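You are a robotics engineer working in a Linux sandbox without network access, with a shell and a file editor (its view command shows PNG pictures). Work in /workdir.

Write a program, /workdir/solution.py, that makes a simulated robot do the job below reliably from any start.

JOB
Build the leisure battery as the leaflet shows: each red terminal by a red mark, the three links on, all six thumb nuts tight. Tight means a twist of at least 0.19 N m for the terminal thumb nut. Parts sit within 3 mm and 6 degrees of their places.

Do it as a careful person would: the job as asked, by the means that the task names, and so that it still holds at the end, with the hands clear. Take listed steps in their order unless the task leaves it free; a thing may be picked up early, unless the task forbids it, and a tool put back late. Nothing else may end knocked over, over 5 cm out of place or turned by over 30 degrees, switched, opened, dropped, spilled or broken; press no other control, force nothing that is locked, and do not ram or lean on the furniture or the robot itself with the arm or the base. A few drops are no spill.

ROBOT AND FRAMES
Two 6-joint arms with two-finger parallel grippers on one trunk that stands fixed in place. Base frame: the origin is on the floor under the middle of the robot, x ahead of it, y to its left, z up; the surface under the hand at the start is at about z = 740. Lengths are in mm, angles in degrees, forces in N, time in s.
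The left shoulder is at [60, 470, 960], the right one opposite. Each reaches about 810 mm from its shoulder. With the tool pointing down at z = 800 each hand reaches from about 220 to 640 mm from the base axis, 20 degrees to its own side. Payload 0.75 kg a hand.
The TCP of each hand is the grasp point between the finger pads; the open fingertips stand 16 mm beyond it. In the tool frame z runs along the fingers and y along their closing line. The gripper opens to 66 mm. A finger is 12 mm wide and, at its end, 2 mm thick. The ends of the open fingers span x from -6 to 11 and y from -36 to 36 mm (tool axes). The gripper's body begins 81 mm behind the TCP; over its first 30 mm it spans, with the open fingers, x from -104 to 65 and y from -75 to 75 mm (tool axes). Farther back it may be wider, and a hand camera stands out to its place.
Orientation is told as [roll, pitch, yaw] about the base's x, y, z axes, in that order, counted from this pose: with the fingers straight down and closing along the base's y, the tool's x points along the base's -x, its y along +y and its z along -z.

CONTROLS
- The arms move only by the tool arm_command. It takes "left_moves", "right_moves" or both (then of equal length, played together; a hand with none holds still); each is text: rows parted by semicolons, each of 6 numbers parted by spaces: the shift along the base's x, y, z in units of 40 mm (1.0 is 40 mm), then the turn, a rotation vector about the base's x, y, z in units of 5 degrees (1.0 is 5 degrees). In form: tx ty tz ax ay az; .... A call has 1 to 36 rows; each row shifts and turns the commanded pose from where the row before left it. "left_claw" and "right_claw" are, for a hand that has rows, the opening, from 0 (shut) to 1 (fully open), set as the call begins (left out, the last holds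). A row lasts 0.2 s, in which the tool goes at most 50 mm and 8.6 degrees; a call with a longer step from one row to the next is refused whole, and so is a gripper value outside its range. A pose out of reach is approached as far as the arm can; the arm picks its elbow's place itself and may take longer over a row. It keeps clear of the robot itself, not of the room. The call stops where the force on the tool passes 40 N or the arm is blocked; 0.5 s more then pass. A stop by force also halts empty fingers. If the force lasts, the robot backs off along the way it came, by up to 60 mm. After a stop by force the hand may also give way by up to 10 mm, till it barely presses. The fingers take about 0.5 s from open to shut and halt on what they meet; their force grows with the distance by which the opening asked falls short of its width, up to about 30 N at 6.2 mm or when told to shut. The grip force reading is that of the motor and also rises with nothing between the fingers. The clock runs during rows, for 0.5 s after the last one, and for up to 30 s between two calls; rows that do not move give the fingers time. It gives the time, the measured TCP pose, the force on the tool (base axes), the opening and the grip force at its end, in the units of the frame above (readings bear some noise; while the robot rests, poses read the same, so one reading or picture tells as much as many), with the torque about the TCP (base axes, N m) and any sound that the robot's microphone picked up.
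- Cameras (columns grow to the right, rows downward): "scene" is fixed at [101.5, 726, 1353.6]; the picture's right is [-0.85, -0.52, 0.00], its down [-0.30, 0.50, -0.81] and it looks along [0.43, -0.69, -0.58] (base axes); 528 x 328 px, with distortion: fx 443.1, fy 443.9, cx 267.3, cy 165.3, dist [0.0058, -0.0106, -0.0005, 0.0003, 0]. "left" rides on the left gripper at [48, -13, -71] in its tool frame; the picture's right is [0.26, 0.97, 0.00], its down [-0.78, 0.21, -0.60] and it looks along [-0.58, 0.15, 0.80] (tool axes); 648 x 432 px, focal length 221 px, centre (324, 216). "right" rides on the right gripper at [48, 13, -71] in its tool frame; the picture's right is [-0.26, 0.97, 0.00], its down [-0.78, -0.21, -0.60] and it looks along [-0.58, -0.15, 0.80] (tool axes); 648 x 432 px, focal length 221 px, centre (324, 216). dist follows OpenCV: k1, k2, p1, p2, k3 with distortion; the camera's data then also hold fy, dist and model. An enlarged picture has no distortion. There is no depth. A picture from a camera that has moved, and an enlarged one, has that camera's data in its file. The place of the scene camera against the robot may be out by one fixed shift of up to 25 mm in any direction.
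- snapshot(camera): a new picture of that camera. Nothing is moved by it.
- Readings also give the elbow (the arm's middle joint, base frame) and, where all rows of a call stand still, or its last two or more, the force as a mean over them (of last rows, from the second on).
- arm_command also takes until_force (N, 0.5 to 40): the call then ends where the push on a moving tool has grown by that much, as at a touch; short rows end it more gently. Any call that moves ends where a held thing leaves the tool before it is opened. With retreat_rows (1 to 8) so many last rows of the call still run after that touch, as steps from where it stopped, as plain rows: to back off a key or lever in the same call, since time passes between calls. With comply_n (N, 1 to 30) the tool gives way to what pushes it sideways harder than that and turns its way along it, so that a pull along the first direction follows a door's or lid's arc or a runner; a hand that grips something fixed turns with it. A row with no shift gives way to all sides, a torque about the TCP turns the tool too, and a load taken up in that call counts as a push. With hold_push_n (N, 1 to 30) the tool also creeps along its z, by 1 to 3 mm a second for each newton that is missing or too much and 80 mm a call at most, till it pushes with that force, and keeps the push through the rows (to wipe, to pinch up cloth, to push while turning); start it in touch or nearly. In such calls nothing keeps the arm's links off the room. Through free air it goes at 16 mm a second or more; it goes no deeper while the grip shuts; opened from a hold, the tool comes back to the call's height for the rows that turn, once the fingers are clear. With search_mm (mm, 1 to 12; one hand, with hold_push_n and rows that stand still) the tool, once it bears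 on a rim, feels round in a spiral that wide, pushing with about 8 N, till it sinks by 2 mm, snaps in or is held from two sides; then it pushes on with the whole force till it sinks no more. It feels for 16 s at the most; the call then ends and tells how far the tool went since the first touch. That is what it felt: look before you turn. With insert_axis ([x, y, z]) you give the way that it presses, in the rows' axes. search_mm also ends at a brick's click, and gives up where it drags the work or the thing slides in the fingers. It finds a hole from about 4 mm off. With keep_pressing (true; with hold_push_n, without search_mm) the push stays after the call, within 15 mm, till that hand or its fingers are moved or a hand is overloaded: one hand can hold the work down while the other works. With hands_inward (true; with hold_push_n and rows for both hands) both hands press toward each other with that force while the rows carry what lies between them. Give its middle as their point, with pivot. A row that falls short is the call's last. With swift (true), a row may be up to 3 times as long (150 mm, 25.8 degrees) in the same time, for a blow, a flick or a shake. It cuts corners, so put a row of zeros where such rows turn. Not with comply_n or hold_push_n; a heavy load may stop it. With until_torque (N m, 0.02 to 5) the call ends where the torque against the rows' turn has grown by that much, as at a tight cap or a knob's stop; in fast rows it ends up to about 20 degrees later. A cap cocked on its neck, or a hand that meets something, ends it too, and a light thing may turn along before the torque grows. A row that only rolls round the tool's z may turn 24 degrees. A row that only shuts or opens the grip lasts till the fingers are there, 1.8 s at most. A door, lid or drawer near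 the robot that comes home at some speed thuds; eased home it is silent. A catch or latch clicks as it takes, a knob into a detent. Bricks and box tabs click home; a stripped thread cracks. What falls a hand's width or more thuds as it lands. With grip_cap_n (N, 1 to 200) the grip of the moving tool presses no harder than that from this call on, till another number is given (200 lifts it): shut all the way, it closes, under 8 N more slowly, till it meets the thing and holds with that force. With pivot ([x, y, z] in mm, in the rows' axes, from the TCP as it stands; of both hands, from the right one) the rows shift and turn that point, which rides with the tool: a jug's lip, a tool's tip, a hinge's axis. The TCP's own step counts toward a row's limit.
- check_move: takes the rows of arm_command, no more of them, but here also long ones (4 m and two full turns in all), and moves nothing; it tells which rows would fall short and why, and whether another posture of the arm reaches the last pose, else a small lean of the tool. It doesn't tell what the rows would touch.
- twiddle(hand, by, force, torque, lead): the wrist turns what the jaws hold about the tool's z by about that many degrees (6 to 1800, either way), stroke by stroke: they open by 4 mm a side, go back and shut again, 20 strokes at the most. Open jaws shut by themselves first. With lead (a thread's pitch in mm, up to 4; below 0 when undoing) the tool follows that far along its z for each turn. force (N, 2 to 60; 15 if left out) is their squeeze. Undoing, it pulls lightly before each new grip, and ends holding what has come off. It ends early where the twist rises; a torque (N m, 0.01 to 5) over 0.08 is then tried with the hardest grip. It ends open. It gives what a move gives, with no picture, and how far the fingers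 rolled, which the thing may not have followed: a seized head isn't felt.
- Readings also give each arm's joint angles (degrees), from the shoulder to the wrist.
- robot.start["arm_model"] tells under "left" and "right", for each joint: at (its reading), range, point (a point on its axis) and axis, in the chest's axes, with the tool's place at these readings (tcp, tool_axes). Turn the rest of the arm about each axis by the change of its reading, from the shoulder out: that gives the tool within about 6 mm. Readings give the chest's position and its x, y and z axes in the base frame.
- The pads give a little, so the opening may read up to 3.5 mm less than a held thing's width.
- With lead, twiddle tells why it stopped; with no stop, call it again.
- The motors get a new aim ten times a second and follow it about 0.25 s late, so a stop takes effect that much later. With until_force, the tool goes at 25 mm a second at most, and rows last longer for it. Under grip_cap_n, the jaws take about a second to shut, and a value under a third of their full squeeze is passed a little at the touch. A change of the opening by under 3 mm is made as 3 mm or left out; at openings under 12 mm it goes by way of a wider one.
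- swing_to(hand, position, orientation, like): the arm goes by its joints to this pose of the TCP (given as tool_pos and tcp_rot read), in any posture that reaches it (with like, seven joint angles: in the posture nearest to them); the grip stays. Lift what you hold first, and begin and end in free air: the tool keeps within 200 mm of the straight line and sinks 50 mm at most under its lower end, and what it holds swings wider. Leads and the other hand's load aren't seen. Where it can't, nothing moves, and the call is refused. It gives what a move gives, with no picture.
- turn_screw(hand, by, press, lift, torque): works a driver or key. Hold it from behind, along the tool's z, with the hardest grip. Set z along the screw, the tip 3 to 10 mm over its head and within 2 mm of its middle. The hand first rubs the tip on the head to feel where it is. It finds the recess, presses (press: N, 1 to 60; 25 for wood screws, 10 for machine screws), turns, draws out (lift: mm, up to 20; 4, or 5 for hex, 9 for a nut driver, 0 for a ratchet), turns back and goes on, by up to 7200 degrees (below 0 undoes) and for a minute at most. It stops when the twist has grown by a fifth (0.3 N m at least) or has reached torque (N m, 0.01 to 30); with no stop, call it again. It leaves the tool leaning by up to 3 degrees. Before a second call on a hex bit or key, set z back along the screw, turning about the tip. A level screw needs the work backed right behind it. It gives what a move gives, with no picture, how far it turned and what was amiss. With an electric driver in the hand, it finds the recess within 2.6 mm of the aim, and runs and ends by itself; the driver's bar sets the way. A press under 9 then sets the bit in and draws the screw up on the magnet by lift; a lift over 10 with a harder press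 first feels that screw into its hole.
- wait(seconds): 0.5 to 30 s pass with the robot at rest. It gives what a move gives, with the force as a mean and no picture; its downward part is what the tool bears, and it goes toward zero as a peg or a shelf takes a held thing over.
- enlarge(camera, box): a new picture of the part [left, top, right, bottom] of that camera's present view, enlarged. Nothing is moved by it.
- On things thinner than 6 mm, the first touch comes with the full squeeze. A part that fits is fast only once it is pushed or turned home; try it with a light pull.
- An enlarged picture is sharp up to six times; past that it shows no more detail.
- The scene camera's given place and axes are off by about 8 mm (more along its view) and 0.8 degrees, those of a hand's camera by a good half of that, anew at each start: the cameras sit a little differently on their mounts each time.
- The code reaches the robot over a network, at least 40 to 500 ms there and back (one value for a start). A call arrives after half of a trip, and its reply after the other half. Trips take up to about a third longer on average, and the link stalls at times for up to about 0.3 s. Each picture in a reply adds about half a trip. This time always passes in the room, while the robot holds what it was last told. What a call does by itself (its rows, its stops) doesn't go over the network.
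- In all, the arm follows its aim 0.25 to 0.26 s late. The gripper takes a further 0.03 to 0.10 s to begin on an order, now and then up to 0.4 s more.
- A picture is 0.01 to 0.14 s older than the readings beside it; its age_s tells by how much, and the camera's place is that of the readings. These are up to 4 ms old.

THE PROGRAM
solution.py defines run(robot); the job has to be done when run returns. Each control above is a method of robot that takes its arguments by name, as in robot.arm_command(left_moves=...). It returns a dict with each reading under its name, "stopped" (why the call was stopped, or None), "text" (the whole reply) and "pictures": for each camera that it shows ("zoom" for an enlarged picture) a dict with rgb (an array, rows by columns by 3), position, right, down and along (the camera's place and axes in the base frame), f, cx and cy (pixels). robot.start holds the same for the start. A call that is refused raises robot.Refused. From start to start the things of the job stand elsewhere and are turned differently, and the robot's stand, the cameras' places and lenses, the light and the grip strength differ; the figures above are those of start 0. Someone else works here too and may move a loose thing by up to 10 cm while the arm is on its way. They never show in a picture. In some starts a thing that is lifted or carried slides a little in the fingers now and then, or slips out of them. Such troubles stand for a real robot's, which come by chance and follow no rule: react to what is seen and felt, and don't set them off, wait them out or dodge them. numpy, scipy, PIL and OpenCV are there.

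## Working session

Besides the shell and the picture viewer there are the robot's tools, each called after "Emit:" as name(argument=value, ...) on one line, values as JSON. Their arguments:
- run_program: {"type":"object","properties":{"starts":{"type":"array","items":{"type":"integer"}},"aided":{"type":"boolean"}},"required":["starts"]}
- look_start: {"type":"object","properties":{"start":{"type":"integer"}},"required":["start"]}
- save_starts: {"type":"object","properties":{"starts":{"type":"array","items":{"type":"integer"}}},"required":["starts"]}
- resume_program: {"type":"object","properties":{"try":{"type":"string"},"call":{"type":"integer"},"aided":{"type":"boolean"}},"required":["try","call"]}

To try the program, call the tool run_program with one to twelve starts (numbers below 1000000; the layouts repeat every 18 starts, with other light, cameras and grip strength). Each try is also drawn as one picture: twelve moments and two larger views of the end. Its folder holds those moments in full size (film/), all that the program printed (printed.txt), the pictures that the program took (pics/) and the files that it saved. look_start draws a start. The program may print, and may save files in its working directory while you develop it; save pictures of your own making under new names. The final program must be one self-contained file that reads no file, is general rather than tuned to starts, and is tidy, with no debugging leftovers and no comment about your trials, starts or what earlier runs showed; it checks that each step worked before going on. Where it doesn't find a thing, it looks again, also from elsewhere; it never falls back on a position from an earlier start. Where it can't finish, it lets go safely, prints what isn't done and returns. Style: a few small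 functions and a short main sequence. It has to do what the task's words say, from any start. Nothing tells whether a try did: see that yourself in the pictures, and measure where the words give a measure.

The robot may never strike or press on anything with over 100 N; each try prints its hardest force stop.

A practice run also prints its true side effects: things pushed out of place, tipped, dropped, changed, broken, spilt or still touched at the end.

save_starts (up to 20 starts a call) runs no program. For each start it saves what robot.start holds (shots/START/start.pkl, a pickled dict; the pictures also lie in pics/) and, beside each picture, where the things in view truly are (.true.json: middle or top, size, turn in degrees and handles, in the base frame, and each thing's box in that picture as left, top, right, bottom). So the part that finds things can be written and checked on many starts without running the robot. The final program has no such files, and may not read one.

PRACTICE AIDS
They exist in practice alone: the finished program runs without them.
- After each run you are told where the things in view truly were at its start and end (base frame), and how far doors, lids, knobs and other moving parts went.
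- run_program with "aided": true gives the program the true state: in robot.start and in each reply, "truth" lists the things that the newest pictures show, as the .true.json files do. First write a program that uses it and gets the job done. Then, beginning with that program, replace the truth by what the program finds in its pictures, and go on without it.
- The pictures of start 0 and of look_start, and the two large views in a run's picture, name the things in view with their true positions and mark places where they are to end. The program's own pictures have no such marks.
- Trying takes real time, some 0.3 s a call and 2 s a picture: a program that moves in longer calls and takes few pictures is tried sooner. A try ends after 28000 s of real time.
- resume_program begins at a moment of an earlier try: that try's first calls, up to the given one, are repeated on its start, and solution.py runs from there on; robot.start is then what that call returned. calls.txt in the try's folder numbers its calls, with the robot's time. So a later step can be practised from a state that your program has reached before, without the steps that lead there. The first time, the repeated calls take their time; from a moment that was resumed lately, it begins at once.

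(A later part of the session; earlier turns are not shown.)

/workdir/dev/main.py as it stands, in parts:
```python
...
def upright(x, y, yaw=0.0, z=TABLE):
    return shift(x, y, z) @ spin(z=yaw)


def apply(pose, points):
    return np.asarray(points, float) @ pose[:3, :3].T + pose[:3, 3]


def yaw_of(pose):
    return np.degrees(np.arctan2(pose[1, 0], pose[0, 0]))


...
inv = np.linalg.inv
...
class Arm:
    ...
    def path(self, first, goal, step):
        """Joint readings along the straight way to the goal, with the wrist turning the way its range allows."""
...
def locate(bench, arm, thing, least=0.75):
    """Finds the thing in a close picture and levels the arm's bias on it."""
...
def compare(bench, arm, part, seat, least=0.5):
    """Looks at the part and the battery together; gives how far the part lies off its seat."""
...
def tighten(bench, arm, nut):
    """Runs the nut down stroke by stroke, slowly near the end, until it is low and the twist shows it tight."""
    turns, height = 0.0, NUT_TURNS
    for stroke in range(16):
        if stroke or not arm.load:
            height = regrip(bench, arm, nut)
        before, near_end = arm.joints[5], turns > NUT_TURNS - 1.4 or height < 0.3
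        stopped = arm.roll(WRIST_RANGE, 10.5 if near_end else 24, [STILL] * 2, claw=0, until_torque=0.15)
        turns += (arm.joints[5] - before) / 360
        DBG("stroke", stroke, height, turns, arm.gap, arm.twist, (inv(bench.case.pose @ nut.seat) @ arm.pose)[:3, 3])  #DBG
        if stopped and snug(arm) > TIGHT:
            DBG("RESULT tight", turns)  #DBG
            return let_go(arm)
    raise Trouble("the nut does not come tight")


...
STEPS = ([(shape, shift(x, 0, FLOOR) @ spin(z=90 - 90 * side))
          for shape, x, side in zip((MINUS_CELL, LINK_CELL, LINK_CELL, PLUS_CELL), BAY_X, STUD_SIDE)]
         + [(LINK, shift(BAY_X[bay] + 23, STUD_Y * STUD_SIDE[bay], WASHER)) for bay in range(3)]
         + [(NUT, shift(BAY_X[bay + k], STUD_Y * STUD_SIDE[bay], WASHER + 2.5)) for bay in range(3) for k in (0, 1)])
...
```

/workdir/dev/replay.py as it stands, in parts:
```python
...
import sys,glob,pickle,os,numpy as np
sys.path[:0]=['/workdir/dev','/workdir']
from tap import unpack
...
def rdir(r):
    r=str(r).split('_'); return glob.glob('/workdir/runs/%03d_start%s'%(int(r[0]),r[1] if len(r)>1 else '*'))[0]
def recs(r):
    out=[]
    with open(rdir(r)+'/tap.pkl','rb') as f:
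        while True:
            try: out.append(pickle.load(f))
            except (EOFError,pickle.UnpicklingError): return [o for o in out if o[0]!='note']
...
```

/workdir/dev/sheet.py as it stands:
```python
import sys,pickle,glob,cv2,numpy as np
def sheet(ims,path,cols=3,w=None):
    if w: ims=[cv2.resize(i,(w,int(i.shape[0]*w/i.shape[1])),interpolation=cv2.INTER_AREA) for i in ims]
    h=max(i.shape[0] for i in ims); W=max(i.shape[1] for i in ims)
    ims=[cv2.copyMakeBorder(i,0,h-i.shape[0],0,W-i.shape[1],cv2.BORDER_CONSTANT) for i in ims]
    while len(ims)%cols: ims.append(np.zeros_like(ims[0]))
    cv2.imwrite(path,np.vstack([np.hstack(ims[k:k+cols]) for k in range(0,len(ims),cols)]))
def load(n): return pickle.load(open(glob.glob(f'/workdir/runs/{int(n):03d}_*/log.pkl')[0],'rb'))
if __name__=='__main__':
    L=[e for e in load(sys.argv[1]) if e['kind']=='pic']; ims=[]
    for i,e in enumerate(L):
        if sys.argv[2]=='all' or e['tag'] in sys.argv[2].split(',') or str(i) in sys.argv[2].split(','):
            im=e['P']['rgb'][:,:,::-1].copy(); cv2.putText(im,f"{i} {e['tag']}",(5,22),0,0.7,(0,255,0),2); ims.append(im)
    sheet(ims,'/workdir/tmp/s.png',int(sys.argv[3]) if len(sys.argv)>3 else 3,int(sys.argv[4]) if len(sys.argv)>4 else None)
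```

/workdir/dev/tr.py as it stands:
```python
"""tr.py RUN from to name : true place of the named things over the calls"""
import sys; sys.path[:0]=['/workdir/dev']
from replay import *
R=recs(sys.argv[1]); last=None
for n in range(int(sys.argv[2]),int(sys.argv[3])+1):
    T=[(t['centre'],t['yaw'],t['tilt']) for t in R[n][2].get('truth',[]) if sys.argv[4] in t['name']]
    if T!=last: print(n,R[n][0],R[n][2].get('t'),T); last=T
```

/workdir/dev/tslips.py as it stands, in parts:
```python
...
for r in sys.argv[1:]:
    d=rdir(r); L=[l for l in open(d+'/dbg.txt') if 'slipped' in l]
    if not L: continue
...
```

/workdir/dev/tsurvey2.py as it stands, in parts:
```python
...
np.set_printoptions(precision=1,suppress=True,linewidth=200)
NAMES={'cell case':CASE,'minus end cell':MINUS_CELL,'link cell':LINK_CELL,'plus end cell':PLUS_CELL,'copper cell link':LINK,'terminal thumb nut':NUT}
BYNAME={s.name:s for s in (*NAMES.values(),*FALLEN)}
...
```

```bash
cd /workdir; cat > dev/tcheck.py <<'E'
"""tcheck.py RUN : end state by the truth of an aided run, and whether tight nuts turned later"""
import sys,re; sys.path[:0]=['/workdir/dev']
from replay import *
from main import *
for d in sorted(glob.glob('/workdir/runs/%03d_*'%int(sys.argv[1]))):
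    r=os.path.basename(d).replace('start',''); R=recs(r); case=None; seats={}
    tight=[int(l.split()[0]) for l in open(d+'/dbg.txt') if 'RESULT tight' in l]
    hist={k:[] for k in range(13)}
    for n,(name,k,rep) in enumerate(R):
        T=rep.get('truth',[]); c=[t for t in T if t['name']=='cell case']
        if not c: continue
        case=upright(*c[0]['centre'][:2],c[0]['yaw'])
        for t in T:
            p=apply(inv(case),t['centre'])
            for k,(shape,seat) in enumerate(STEPS):
                if shape.kind==('link' if 'copper' in t['name'] else t['name'].split()[-1]) and np.hypot(*(p[:2]-seat[:2,3]))<6 and p[2]>50:
                    hist[k].append((n,p-seat[:3,3],(t['yaw']-c[0]['yaw']-yaw_of(seat)),t['tilt']))
    last=[h[-1] if h else None for h in hist.values()]
    if any(l is None for l in last): print(r,'MISSING',[k for k,l in enumerate(last) if l is None]); continue
    off=max(np.hypot(*l[1][:2]) for l in last); tilt=max(l[3] for l in last)
    yaw=max(abs((l[2]+(180 if k<4 else 90))%(360 if k<4 else 180)-(180 if k<4 else 90)) for k,l in enumerate(last[:7]))
    drift=[]
    for k in range(7,13):
        n0=[n for n in tight if any(abs(h[0]-n)<6 for h in hist[k])]
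        done=[int(l.split()[0]) for l in open(d+'/dbg.txt') if ' DONE nut' in l][k-7]
        h=[x for x in hist[k] if x[0]>=done]; drift.append(round((h[-1][2]-h[0][2]+180)%360-180) if h else None)
    print(r,'off %.1f yaw %.0f tilt %d'%(off,yaw,tilt),'z',[int(round(l[1][2])) for l in last],'age',len(R)-min(l[0] for l in last),'nut drift',drift)
E
python3 dev/tcheck.py 48; grep -h "force on the tool" runs/048_start12[45]/dbg.txt | cut -c1-120; grep -h "TROUBLE" -B7 runs/048_start12[456]/dbg.txt | cut -c1-190 | grep -v " reach "
```

```text
048_124 off 1.9 yaw 1 tilt 0 z [51, 49, 49, 51, 6, 6, 6, 12, 12, 12, 12, 12, 12] age 1 nut drift [2, 1, 2, 1, 0, 0]
048_125 off 1.7 yaw 1 tilt 0 z [51, 49, 49, 51, 6, 6, 6, 12, 12, 12, 12, 12, 12] age 1 nut drift [0, -1, 0, 0, 0, 0]
048_126 off 1.9 yaw 3 tilt 0 z [51, 49, 49, 51, 6, 6, 6, 12, 12, 12, 12, 12, 12] age 1 nut drift [1, 0, 0, 0, 0, 0]
048_127 off 1.8 yaw 2 tilt 0 z [51, 49, 49, 51, 6, 6, 6, 12, 12, 12, 12, 12, 12] age 1 nut drift [0, 1, 2, 1, 0, 0]
048_128 off 1.5 yaw 2 tilt 0 z [51, 49, 49, 51, 6, 6, 6, 12, 12, 12, 12, 12, 12] age 1 nut drift [1, 1, 1, 1, 1, 0]
048_129 off 1.2 yaw 3 tilt 0 z [51, 49, 49, 51, 6, 6, 6, 12, 12, 12, 12, 12, 12] age 1 nut drift [0, 1, 0, 1, 0, 0]
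048_130 off 1.0 yaw 3 tilt 0 z [51, 49, 49, 51, 6, 6, 6, 12, 12, 12, 12, 12, 12] age 1 nut drift [1, 1, 1, 1, 0, 0]
048_131 off 2.0 yaw 3 tilt 0 z [51, 49, 49, 51, 6, 6, 6, 12, 12, 12, 12, 12, 12] age 1 nut drift [2, 1, 1, 1, 1, 0]
048_132 off 1.4 yaw 2 tilt 0 z [51, 49, 49, 51, 6, 6, 6, 12, 12, 12, 12, 12, 12] age 1 nut drift [0, 0, 0, -1, 0, 0]
048_133 off 1.7 yaw 1 tilt 0 z [51, 49, 49, 51, 6, 6, 6, 12, 12, 12, 12, 12, 12] age 1 nut drift [1, 1, 1, 0, 1, 0]
048_134 off 1.7 yaw 1 tilt 0 z [51, 49, 49, 51, 6, 6, 6, 12, 12, 12, 12, 12, 12] age 1 nut drift [1, 1, 1, 1, 1, 0]
048_135 off 1.7 yaw 1 tilt 0 z [51, 49, 49, 51, 6, 6, 6, 12, 12, 12, 12, 12, 12] age 1 nut drift [1, 1, -1, 0, 0, 0]
408 STOP right [ 449.4 -215.8  761.3] stopped in row 1 (right hand): the force on the tool passed its limit at 54 N (the
152 STOP left [296.2 149.6 880.4] stopped in row 9 (left hand): the force on the tool passed its limit at 46 N (the read
164 STOP left [292.8 151.9 879.5] stopped in row 9 (left hand): the force on the tool passed its limit at 45 N (the read
176 STOP left [292.7 148.9 880.9] stopped in row 9 (left hand): the force on the tool passed its limit at 45 N (the read
188 STOP left [294.3 149.7 880.9] stopped in row 8 (left hand): the force on the tool passed its limit at 48 N (the read
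198 STOP left [292.4 149.6 880.3] stopped in row 9 (left hand): the force on the tool passed its limit at 49 N (the read
210 STOP left [292.4 149.2 880.5] stopped in row 9 (left hand): the force on the tool passed its limit at 46 N (the read
221 STOP left [293.7 149.5 880.7] stopped in row 8 (left hand): the force on the tool passed its limit at 49 N (the read
170 locate plus cell 1.00 119 [-0.  -4.  -0.9] [0.6 0.6]
172 locate plus cell 0.98 107 [-0.2 -0.2  0.1] [ 0.1 -0. ]
174 grasp plus cell 15.40 28.90 [ 0.1 -0.1 -1.5]
175 STOP left [395.3 247.  876.3] stopped in row 4 (left hand): the held thing left the tool; the commanded pose is now the 
175 TROUBLE plus cell Trouble('the plus cell slipped out of the fingers')
--
280 locate link 0.84 70 [-4.2 -1.1 -3. ] [0.6 2.1]
282 locate link 0.84 75 [ 0.  -1.3  0.5] [-0.7 -0.5]
284 grasp link 17.30 28.50 [-0.  -1.4 -1.9]
288 STOP right [ 392.3 -148.2  781.5] stopped in row 5 (right hand): the held thing left the tool; the commanded pose is now the
288 TROUBLE link Trouble('the link slipped out of the fingers')
318 survey 3 16 case 243 59 -90; nut 327 -228 0; nut 411 -280 -1; link 462 -223 78; link 399 -180 93; nut 352 -286 7; nut 486 -305 0; nut 438 -384 0; nut 605 -318 -0; [-0.1 -0.2  0.5 -0.7 -1
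318 carry link right 0.00 [ 399.3 -179.8] [372.   0.]
321 locate link 0.04 68 [-14.1  -2.4   0. ] [ 0. -0.]
321 TROUBLE link Trouble('the link is not where it was')
--
403 locate link 0.83 75 [ 0.2 -2.1  0.6] [-0.2 -0.7]
408 STOP right [ 449.4 -215.8  761.3] stopped in row 1 (right hand): the force on the tool passed its limit at 54 N (the reading
408 grasp link 22.10 0.10 [ 2.5 -5.3 -3.3]
408 TROUBLE link Trouble('the fingers missed the link')
--
377 grasp nut 31.30 0.00 [  1.    1.3 -16.6]
377 TROUBLE nut Trouble('the fingers missed the nut')
--
480 locate nut 0.93 60 [ 0.4  0.3 -0.2] [-0.1  0.2]
485 grasp nut 23.60 26.20 [-0.5  0.3  0.1]
487 STOP left [275.6 -44.8 881.2] stopped in row 4 (left hand): the held thing left the tool; the commanded pose is now the 
487 TROUBLE nut Trouble('the nut slipped out of the fingers')
--
1134 STOP left [426.  171.6 865.4] stopped in row 5 (left hand): the torque grew by the amount asked; the commanded pose is n
1134 stroke 7 2.33 6.10 23.80 -0.16 [ 1.1 -3.2 31.9]
1138 snug [13. 26. 33. 30.] 23.80
1138 RESULT tight 6.10
1141 compare 0.90 60 0.98 173 err [-0.9  1.6  3.2] [ 0.9  0.2 -0.1] case [ 0.  -0.2  0.4] hold [ 7.3 -0.9 49.6]
1141 TROUBLE nut Trouble('the nut does not sit right')
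```

```bash
cd /workdir; awk '$1>=141 && $1<=235' runs/048_start125/dbg.txt | grep -v " reach " | cut -c1-150 | head -50; awk '$1>=389 && $1<=409' runs/048_start124/dbg.txt | cut -c1-250; python3 dev/tr.py 48_124 399 410 copper | cut -c1-200; grep -h "RESULT cell" runs/04[38]*/dbg.txt | awk '{print $4}' | sort | uniq -c
```

```text
141 slide [-5.1  3.8 -4.1] [-3.2 11.5 35.1]
144 compare 0.92 83 0.89 372 err [-6.  -0.7 55.7] [-0.9 -0.8 -0.6] case [0.6 1.1 0.2] hold [ 2.4  0.4 96.4]
146 compare 0.91 87 0.89 340 err [-1.2  5.1 53.8] [ 6.3 -8.4  0.4] case [-0.8 -1.1 -0.5] hold [ 2.4  0.5 96.4]
147 high [-3.6 -4.3  3.3] [ 0.3  0.7 -4.1]
148 slide [-2.6 -6.5 -4.6] [-0.4  2.  -4.4]
149 slide [-6.1  4.5 -2.8] [-1.6  5.5 -3.8]
150 slide [-4.8  4.1 -5. ] [-0.2  0.2  6.2]
151 slide [-3.4  1.  -6.7] [ 3.2 -0.8  4.1]
152 STOP left [296.2 149.6 880.4] stopped in row 9 (left hand): the force on the tool passed its limit at 46 N (the readings
152 slide [-5.6  6.3 -0.8] [-0.6  0.5 -1.1]
154 compare 0.90 83 0.90 347 err [-5.   1.4 56.8] [ 0.1  1.  -1.7] case [0.7 1.2 0.6] hold [ 2.6 -1.1 96.1]
157 compare 0.92 83 0.90 326 err [-1.3  5.9 55.5] [ 6.5 -8.8  0.3] case [-0.8 -1.3 -0.5] hold [ 2.7 -1.2 96. ]
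159 high [-4.  -5.6  3.5] [ 0.1  0.9 -5.2]
160 slide [-2.9 -3.8 -3.8] [ 0.3 -0.1 -4.2]
161 slide [-4.  -0.1 -4.3] [-1.4  6.8 -4.5]
162 slide [-5.2  3.7 -5.3] [-5.3  8.9 -0.5]
163 slide [-4.3  3.8 -5.3] [ 4.3 -2.8 -1.5]
164 STOP left [292.8 151.9 879.5] stopped in row 9 (left hand): the force on the tool passed its limit at 45 N (the readings
164 slide [-3.8  0.5 -2.6] [-1.2  1.8 -2.6]
166 compare 0.90 84 0.89 386 err [-2.6 -3.3 57.7] [-0.5 -1.  -2.6] case [0.6 1.2 0.2] hold [ 2.5 -0.7 96.1]
169 compare 0.92 83 0.90 333 err [-1.1  4.2 56.3] [ 6.1 -8.8 -0.1] case [-0.8 -0.9 -0.7] hold [ 2.7 -0.9 96. ]
171 high [-4.  -5.2  6.7] [ 0.3 -1.4 -9.9]
172 slide [-4.5 -5.7 -4.4] [ 0.  -0.5 -3.2]
173 slide [-4.3  0.5 -4.4] [-2.3  6.5 -4.1]
174 slide [-4.8  2.7 -5.3] [-2.   2.7 10.9]
175 slide [-4.3  2.9 -5.7] [-0.1  3.4 11.7]
176 STOP left [292.7 148.9 880.9] stopped in row 9 (left hand): the force on the tool passed its limit at 45 N (the readings
176 slide [-4.9  2.4 -1.7] [-0.9  2.7 -4.4]
178 compare 0.93 80 0.89 365 err [-2.4 -0.9 58. ] [ 0.6 -0.3 -2.4] case [0.5 0.5 0.4] hold [ 4.2 -0.5 96.1]
181 compare 0.91 81 0.89 337 err [ 1.   2.  59.2] [ 5.9 -9.3  0.4] case [-0.5 -0.1 -0.7] hold [ 4.2 -0.6 96.1]
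183 high [-4.1 -4.5  6.9] [ 0.3 -1.2 -9.7]
184 slide [-4.  -4.7 -6. ] [-2.1  0.4  1.4]
185 slide [-4.1  0.2 -6.1] [-4.1  7.2 -4.3]
186 slide [-4.5  1.3 -6.2] [-1.9  3.5 12.8]
187 slide [-4.6  2.1 -5.9] [2.9 1.2 1.9]
188 STOP left [294.3 149.7 880.9] stopped in row 8 (left hand): the force on the tool passed its limit at 48 N (the readings
188 slide [-6.4  2.6 -1.4] [-0.5  0.5 -3.2]
190 compare 0.90 82 0.88 356 err [-4.7 -1.4 57.7] [ 0.1  0.1 -3.5] case [0.7 0.  0.6] hold [ 4.7 -0.9 96.1]
192 compare 0.90 81 0.90 294 err [-0.6  4.2 53. ] [ 6.  -8.5  0.7] case [-0.7 -0.4 -0.4] hold [ 4.9 -1.  96. ]
193 high [-3.4 -6.1  2.5] [ 0.2 -0.1 -3.1]
194 slide [-2.3 -3.7 -3.3] [ 0.2  0.4 -3.3]
195 slide [-3.6  0.2 -4.3] [-2.1  6.2 -3.8]
196 slide [-4.3  2.4 -5.5] [-1.7  3.1  7.8]
197 slide [-4.1  2.6 -5.6] [2.8 0.2 1.2]
198 STOP left [292.4 149.6 880.3] stopped in row 9 (left hand): the force on the tool passed its limit at 49 N (the readings
198 slide [-4.9  1.4 -2.2] [-0.1  1.4 -4.1]
200 compare 0.89 70 0.88 331 err [-2.9 -1.1 57.3] [ 0.  -0.6 -3.3] case [0.9 0.6 0.4] hold [ 4.9 -0.7 96.1]
203 compare 0.84 69 0.90 277 err [-0.3  5.1 55.7] [ 6.2 -8.8  0.3] case [-0.6 -0.6 -0.5] hold [ 5.  -0.6 96. ]
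205 high [-3.6 -3.3  4.2] [-2.   3.4 -5.6]
206 slide [-2.4 -5.1 -3.4] [ 0.5 -0.9 -3.5]
389 lower [-0.8 -0.5  6. ] [-1.7  3.9  1. ]
390 lower [-0.7 -0.5  3.6] [-0.9  1.2  0.5]
391 lower [1.7 0.5 1.2] [ 0.  -1.2  0.8]
392 lower [1.3 0.8 0.6] [ 0.3 -2.6  4.8]
393 lower [0.7 0.8 0.8] [0.5 1.  5.4]
394 lower [0.7 0.7 0.8] [-0.4  0.5  9.3]
395 compare 0.90 48 0.77 150 err [-2.3 -1.3 -1.3] [-0.   0.8 -0.9] case [-0.2 -0.   0.2] hold [ 1.7  0.8 18.8]
395 RESULT link 0 [-2.2 -1.3 -1.3]
398 compare 0.94 63 0.88 269 err [-0.7 -0.9  1.2] [ 0.1  0.2 -0.4] case [0.5 0.2 0. ] hold [-1.1  2.7 42.6]
398 DONE link 660.70
398 carry link right 0.00 [ 461.7 -223.1] [372.   0.]
400 reach right [ 0.9  0.1 -1.3] [-0.   0.1  0.1] [ 0.  -0.1 -0.1  0.1  0.1  0.2]
401 locate link 0.84 68 [-4.5  5.5 -0.6] [-0.6  1.1]
402 reach right [-0.5 -1.2  0.3] [-0.  -0.2 -0. ] [ 0.1 -0.1  0.2 -0.2 -0.   0.2]
403 locate link 0.83 75 [ 0.2 -2.1  0.6] [-0.2 -0.7]
404 reach right [-0.3  1.5 -3.3] [ 0.1  0.3 -0.1] [-0.3 -0.4 -0.1  0.3  0.3 -0.6]
405 reach right [-0.2  2.  -3.2] [-0.2  0.3 -0.4] [-0.2 -0.4  0.  -0.   0.  -0.6]
406 reach right [-0.1  1.8 -3.2] [-0.2  0.3 -0.4] [-0.2 -0.4  0.1 -0.   0.  -0.5]
407 reach right [-0.1  2.  -3.2] [-0.2  0.1 -0.4] [-0.1 -0.3 -0.2 -0.2  0.3 -0.4]
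408 STOP right [ 449.4 -215.8  761.3] stopped in row 1 (right hand): the force on the tool passed its limit at 54 N (the reading
408 grasp link 22.10 0.10 [ 2.5 -5.3 -3.3]
408 TROUBLE link Trouble('the fingers missed the link')
399 arm_command 674.1 [([270.0, 124.0, 837.0], -89.0, 0), ([216.0, 76.0, 837.0], 90.0, 0), ([465.0, -222.0, 746.0], 78.0, 0)]
408 arm_command 682.8 [([270.0, 124.0, 837.0], -89.0, 0), ([216.0, 76.0, 837.0], 90.0, 0), ([458.0, -219.0, 746.0], 77.0, 0)]
     89 0
      5 1
      1 7
      1 8
```

```bash
cd /workdir; python3 - <<'E'
import sys,glob,cv2; sys.path[:0]=['/workdir/dev']
from sheet import sheet
F=[f for f in sorted(glob.glob('/workdir/runs/048_start125/ov/*compare.jpg')) if 145<int(f.split('/')[-1][:4])<172][:3]
F+=[f for f in sorted(glob.glob('/workdir/runs/048_start124/ov/*locate.jpg')) if 318<int(f.split('/')[-1][:4])<409][:3]
print(F)
sheet([cv2.imread(f) for f in F],'/workdir/tmp/s.png',3,540)
E
```

```text
['/workdir/runs/048_start125/ov/0146_compare.jpg', '/workdir/runs/048_start125/ov/0154_compare.jpg', '/workdir/runs/048_start125/ov/0157_compare.jpg', '/workdir/runs/048_start124/ov/0321_locate.jpg', '/workdir/runs/048_start124/ov/0354_locate.jpg', '/workdir/runs/048_start124/ov/0357_locate.jpg']
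```

View /workdir/tmp/s.png

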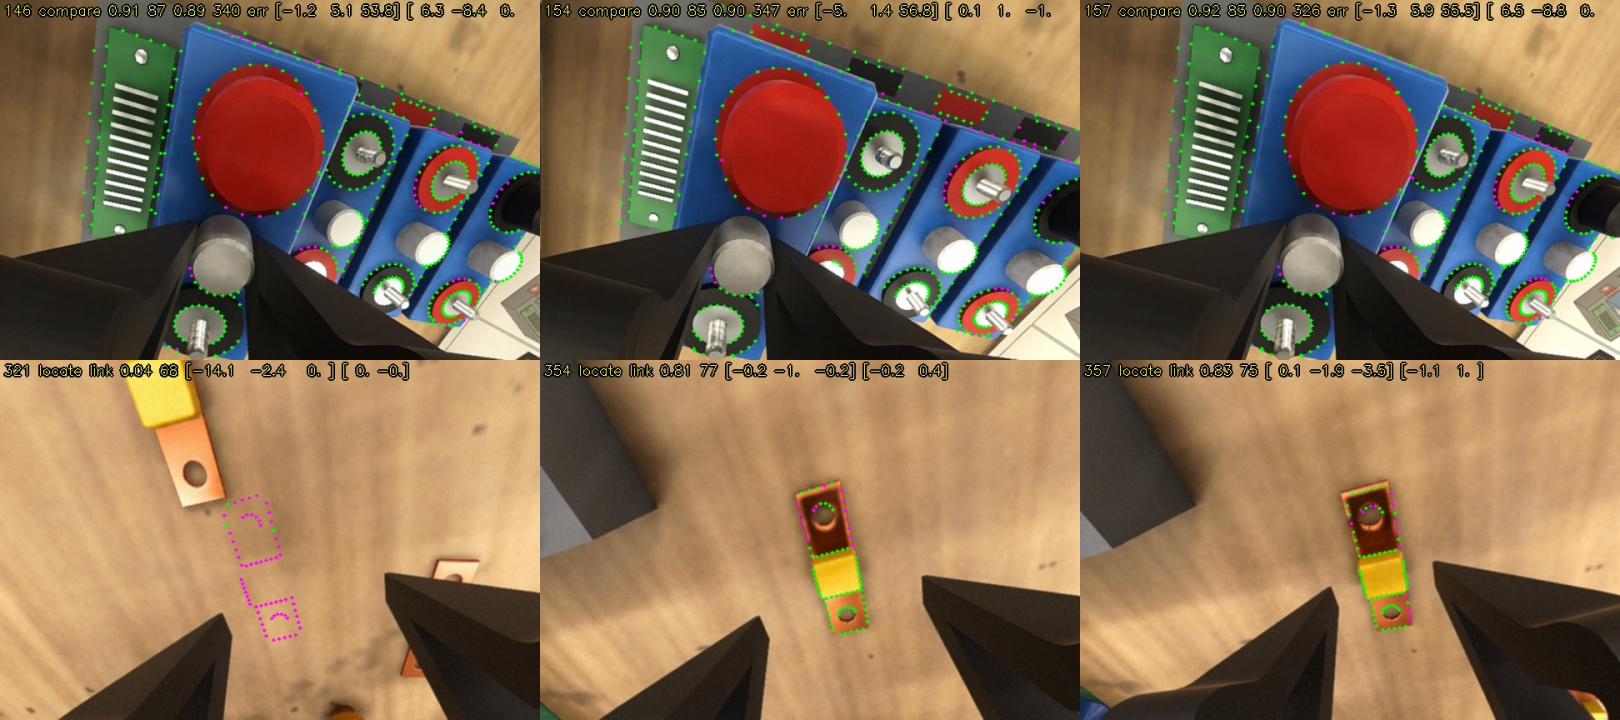

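```bash
cd /workdir; grep -l "RESULT cell [78]" runs/04[38]*/dbg.txt; cat > tmp/t4.py <<'E'
import sys; sys.path[:0]=['/workdir/dev']
from replay import *
from main import *
np.set_printoptions(precision=1,suppress=True,linewidth=200)
r,name,a,b=sys.argv[1],sys.argv[2],int(sys.argv[3]),int(sys.argv[4]); R=recs(r); D={}
for l in open(rdir(r)+'/dbg.txt'):
    if l.split()[1] in('high','slide','again','STOP','lower','RESULT'): D[int(l.split()[0])]=' '.join(l.split()[1:])[:60]
for n in range(a,b):
    T=R[n][2].get('truth',[]); c=[t for t in T if t['name']=='cell case']; t=[t for t in T if name in t['name']]
    if c and t and n in D:
        case=upright(*c[0]['centre'][:2],c[0]['yaw']); t=max(t,key=lambda t:t['centre'][2])
        print(n,'case',c[0]['centre'],c[0]['yaw'],'cell',apply(inv(case),t['centre']),(t['yaw']-c[0]['yaw']+90)%180-90,t['tilt'],D[n])
print({k:v for k,v in t.items()})
E
python3 tmp/t4.py 48_125 plus 134 240 | awk 'NR<28 || NR>50'
```

```text
runs/048_start125/dbg.txt
runs/048_start131/dbg.txt
136 case [344.0, 159.0, 764.0] -176.0 cell [ 54.1   0.2 108. ] -1.0 12 high [-4.8 -5.2 4.2] [ 2.8 -5.8 -6.8]
137 case [344.0, 159.0, 764.0] -176.0 cell [55.1  0.2 98. ] 0.0 12 slide [-4.1 -6.8 -5.6] [-0.1 1.1 -5. ]
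138 case [344.0, 159.0, 764.0] -176.0 cell [53.7  8.3 99. ] -1.0 12 slide [-5.6 4.1 -4.8] [-2.6 7.1 -3.5]
139 case [344.0, 159.0, 764.0] -176.0 cell [54.6  7.2 98. ] -1.0 13 slide [-4.2 2.5 -6.1] [ 1.4 -0.4 6.4]
140 case [344.0, 159.0, 764.0] -176.0 cell [55.6  7.1 97. ] -1.0 13 slide [-3.2 1.6 -7. ] [3.8 0.8 5.9]
141 case [344.0, 159.0, 764.0] -176.0 cell [46.2  1.8 95. ] -1.0 2 slide [-5.1 3.8 -4.1] [-3.2 11.5 35.1]
147 case [344.0, 159.0, 764.0] -176.0 cell [ 55.3   2.1 107. ] 0.0 12 high [-3.6 -4.3 3.3] [ 0.3 0.7 -4.1]
148 case [344.0, 159.0, 764.0] -176.0 cell [ 56.1   0.1 100. ] -1.0 12 slide [-2.6 -6.5 -4.6] [-0.4 2. -4.4]
149 case [344.0, 159.0, 764.0] -176.0 cell [ 53.8   9.3 101. ] -1.0 12 slide [-6.1 4.5 -2.8] [-1.6 5.5 -3.8]
150 case [344.0, 159.0, 764.0] -176.0 cell [54.7  8.2 99. ] -1.0 13 slide [-4.8 4.1 -5. ] [-0.2 0.2 6.2]
151 case [344.0, 159.0, 764.0] -176.0 cell [55.6  7.1 97. ] -1.0 12 slide [-3.4 1. -6.7] [ 3.2 -0.8 4.1]
152 case [344.0, 159.0, 764.0] -176.0 cell [47.5  5.7 96. ] -1.0 1 slide [-5.6 6.3 -0.8] [-0.6 0.5 -1.1]
159 case [344.0, 159.0, 764.0] -176.0 cell [ 55.2   1.2 107. ] -1.0 12 high [-4. -5.6 3.5] [ 0.1 0.9 -5.2]
160 case [344.0, 159.0, 764.0] -176.0 cell [ 56.4   3.1 100. ] 0.0 12 slide [-2.9 -3.8 -3.8] [ 0.3 -0.1 -4.2]
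161 case [344.0, 159.0, 764.0] -176.0 cell [ 55.6   6.1 100. ] 0.0 12 slide [-4. -0.1 -4.3] [-1.4 6.8 -4.5]
162 case [344.0, 159.0, 764.0] -176.0 cell [53.7  8.3 99. ] -1.0 13 slide [-5.2 3.7 -5.3] [-5.3 8.9 -0.5]
163 case [344.0, 159.0, 764.0] -176.0 cell [55.7  8.1 98. ] -1.0 13 slide [-4.3 3.8 -5.3] [ 4.3 -2.8 -1.5]
164 case [344.0, 159.0, 764.0] -176.0 cell [48.2  1.6 96. ] -2.0 3 slide [-3.8 0.5 -2.6] [-1.2 1.8 -2.6]
171 case [344.0, 159.0, 764.0] -176.0 cell [ 55.2   1.2 110. ] 0.0 11 high [-4. -5.2 6.7] [ 0.3 -1.4 -9.9]
172 case [344.0, 159.0, 764.0] -176.0 cell [54.2  1.2 99. ] 0.0 12 slide [-4.5 -5.7 -4.4] [ 0. -0.5 -3.2]
173 case [344.0, 159.0, 764.0] -176.0 cell [54.6  7.2 99. ] 0.0 12 slide [-4.3 0.5 -4.4] [-2.3 6.5 -4.1]
174 case [344.0, 159.0, 764.0] -176.0 cell [54.7  8.2 98. ] -1.0 13 slide [-4.8 2.7 -5.3] [-2. 2.7 10.9]
175 case [344.0, 159.0, 764.0] -176.0 cell [55.7  8.1 98. ] -1.0 13 slide [-4.3 2.9 -5.7] [-0.1 3.4 11.7]
176 case [344.0, 159.0, 764.0] -176.0 cell [48.4  3.6 97. ] -2.0 5 slide [-4.9 2.4 -1.7] [-0.9 2.7 -4.4]
183 case [344.0, 159.0, 764.0] -176.0 cell [ 55.2   1.2 110. ] -1.0 12 high [-4.1 -4.5 6.9] [ 0.3 -1.2 -9.7]
184 case [344.0, 159.0, 764.0] -176.0 cell [55.2  1.2 97. ] 0.0 12 slide [-4. -4.7 -6. ] [-2.1 0.4 1.4]
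185 case [344.0, 159.0, 764.0] -176.0 cell [54.6  7.2 98. ] -1.0 12 slide [-4.1 0.2 -6.1] [-4.1 7.2 -4.3]
230 case [344.0, 159.0, 764.0] -176.0 cell [53.6  7.3 99. ] 0.0 12 slide [-6. 0.4 -4.5] [-1.6 6.7 -5.5]
231 case [344.0, 159.0, 764.0] -176.0 cell [53.7  8.3 98. ] 0.0 12 slide [-6.5 1.1 -5.2] [-0.9 3.3 10.2]
232 case [344.0, 159.0, 764.0] -176.0 cell [58.8  8.9 97. ] -1.0 13 slide [-1.4 4.6 -4.9] [ 5. -0.3 -4.5]
233 case [344.0, 159.0, 764.0] -176.0 cell [51.3  2.4 72. ] 0.0 3 slide [ 0.5 2.2 -24.3] [ 2. 0.7 -2.1]
234 case [344.0, 159.0, 764.0] -176.0 cell [51.2  1.4 67. ] 0.0 2 lower [0.3 1.9 9. ] [ 2. -1.5 -3.7]
235 case [344.0, 159.0, 764.0] -176.0 cell [51.2  1.4 60. ] 0.0 2 lower [0.7 1.5 2.5] [ 1.8 -1.3 -3. ]
236 case [344.0, 159.0, 764.0] -176.0 cell [51.2  1.4 58. ] 0.0 0 lower [ 0.3 -0.3 0.1] [0.1 4. 8.1]
237 case [344.0, 159.0, 764.0] -176.0 cell [51.2  1.4 58. ] 0.0 0 lower [-0.4 -0.2 -0.3] [-3.1 6.6 22.9]
238 case [344.0, 159.0, 764.0] -176.0 cell [51.2  1.4 58. ] 0.0 0 lower [-0.9 0.1 -0.4] [-5.2 11.7 36.7]
239 case [344.0, 159.0, 764.0] -176.0 cell [51.2  1.4 58. ] 0.0 0 RESULT cell 8
{'name': 'plus end cell', 'centre': [293.0, 154.0, 798.0], 'size': [40.0, 90.0, 102.0], 'yaw': 4.0, 'tilt': 0, 'foot_top_z': [747.0, 849.0]}
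```

```bash
cd /workdir; cat > dev/tdips.py <<'E'
import glob,re,sys,numpy as np
np.set_printoptions(precision=1,suppress=True,linewidth=200)
ok,bad=[],[]
for f in sorted(sum((glob.glob('/workdir/runs/%03d_*/dbg.txt'%int(a)) for a in sys.argv[1:]),[])):
    cur=None
    for l in list(open(f))+['0 high [0 0 0] [0 0 0]']:
        w=l.split()
        if len(w)<2: continue
        if w[1]=='high' or 'RESULT cell' in l:
            if cur is not None: (ok if 'RESULT' in l else bad).append((f[14:26],cur))
            cur=[] if w[1]=='high' else None
        elif w[1] in('slide','again') and cur is not None: cur.append((w[1],*[np.array(x.split(),float) for x in re.findall(r'\[([^\]]*)\]',l)]))
S=lambda c:[x for x in c if x[0]=='slide']
X=np.array([S(c)[-2][1] for _,c in ok]); print(len(ok),'ok: x,y,z before righting pct 0,5,25,50,75,100\n',np.percentile(X,[0,5,25,50,75,100],axis=0).T)
for f,c in bad: print(f,len(c),len(S(c)),*[x[1] for x in c[-4:]],c[-2][2] if len(c)>1 else '')
E
python3 dev/tdips.py 43 48
```

```text
96 ok: x,y,z before righting pct 0,5,25,50,75,100
 [[ -4.7  -2.3  -1.6  -0.9  -0.4   1.6]
 [ -0.1   1.7   2.7   3.5   4.3   5.4]
 [-11.6  -9.2  -8.2  -7.6  -7.2  -4.9]]
043_start118 7 5 [-1.4  4.8 -1.5] [-1.3  1.6 -5.2] [ 2.6  4.1 -6. ] [ 8.4 13.5 -3.9] [-11.8   3.4  14. ]
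043_start120 8 5 [ 1.5  4.1 -1.7] [-1.9  0.4 -8.1] [ 1.3  4.1 -7. ] [ 5.2 17.8 -2.9] [-12.3   3.6  14.1]
048_start125 5 5 [-5.6  4.1 -4.8] [-4.2  2.5 -6.1] [-3.2  1.6 -7. ] [-5.1  3.8 -4.1] [3.8 0.8 5.9]
048_start125 5 5 [-6.1  4.5 -2.8] [-4.8  4.1 -5. ] [-3.4  1.  -6.7] [-5.6  6.3 -0.8] [ 3.2 -0.8  4.1]
048_start125 5 5 [-4.  -0.1 -4.3] [-5.2  3.7 -5.3] [-4.3  3.8 -5.3] [-3.8  0.5 -2.6] [ 4.3 -2.8 -1.5]
048_start125 5 5 [-4.3  0.5 -4.4] [-4.8  2.7 -5.3] [-4.3  2.9 -5.7] [-4.9  2.4 -1.7] [-0.1  3.4 11.7]
048_start125 5 5 [-4.1  0.2 -6.1] [-4.5  1.3 -6.2] [-4.6  2.1 -5.9] [-6.4  2.6 -1.4] [2.9 1.2 1.9]
048_start125 5 5 [-3.6  0.2 -4.3] [-4.3  2.4 -5.5] [-4.1  2.6 -5.6] [-4.9  1.4 -2.2] [2.8 0.2 1.2]
048_start125 5 5 [-5.5  0.9 -4.9] [-5.5  2.3 -5.3] [-4.9  2.3 -5.3] [-4.6  0.5 -2.2] [0.4 4.4 9.3]
048_start125 5 5 [-7.4  2.  -4.3] [-7.7  2.5 -4.7] [-5.8  1.9 -5.6] [-5.   0.2 -2. ] [ 2.1  4.4 10. ]
048_start128 6 5 [-3.9  2.9 -5.5] [-3.1  4.1 -5.3] [-1.7  5.  -5.5] [ 3.   6.5 -4.7] [-7.1  4.5 -0.4]
048_start129 4 1 [-3.2 -4.8 -3.9] [-2.9  3.  -0.7] [-2.9  3.4 -0.6] [-2.9  3.3 -0.6] [ 0.3 -1.6 10.5]
048_start130 6 5 [-2.5  1.1 -3.7] [-1.4  7.  -5.9] [-1.   1.2 -9.6] [-0.5 11.7 -7.1] [ 0.7 -0.3 -3.8]
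048_start131 6 5 [-1.   2.8 -1.8] [-1.4  2.  -4.6] [ 0.1  4.5 -4.4] [ 2.5  7.5 -4.6] [-9.9  6.1  2.4]
048_start131 8 5 [-0.3  3.5 -4.2] [-1.4  0.5 -5.5] [ 1.2  2.  -5.6] [ 2.8  6.1 -4.7] [-11.9   5.9   6.2]
048_start131 5 5 [ -9.1 -10.   -6.7] [-15.2 -12.4  -6. ] [-14.4 -11.9  -6.6] [ 0.5  1.5 -3.7] [-0.4 -4.   8.6]
048_start131 5 5 [ -8.  -17.1  -6.7] [ -9.8 -17.5  -7.1] [-10.3 -17.3  -7.1] [ 0.   1.3 -4.3] [-1.3 -6.5 12.7]
048_start131 5 5 [-12.5 -15.5  -6.6] [-13.2 -15.6  -6.3] [-13.3 -13.6  -6.3] [ 1.6  1.4 -4.2] [-4.5 -3.   6.1]
048_start131 5 5 [-12.5 -13.5  -2.6] [-11.5 -16.7  -5.9] [-10.5 -16.   -6. ] [ 9.2  3.1 -2.1] [ 5.3 -5.2 15.6]
048_start131 6 5 [-7.4 -5.6 -6.8] [-5.1 -6.  -8.5] [-4.7 -7.2 -9.4] [13.6  0.3 -5.9] [ 3.3 -3.4 -4.3]
```

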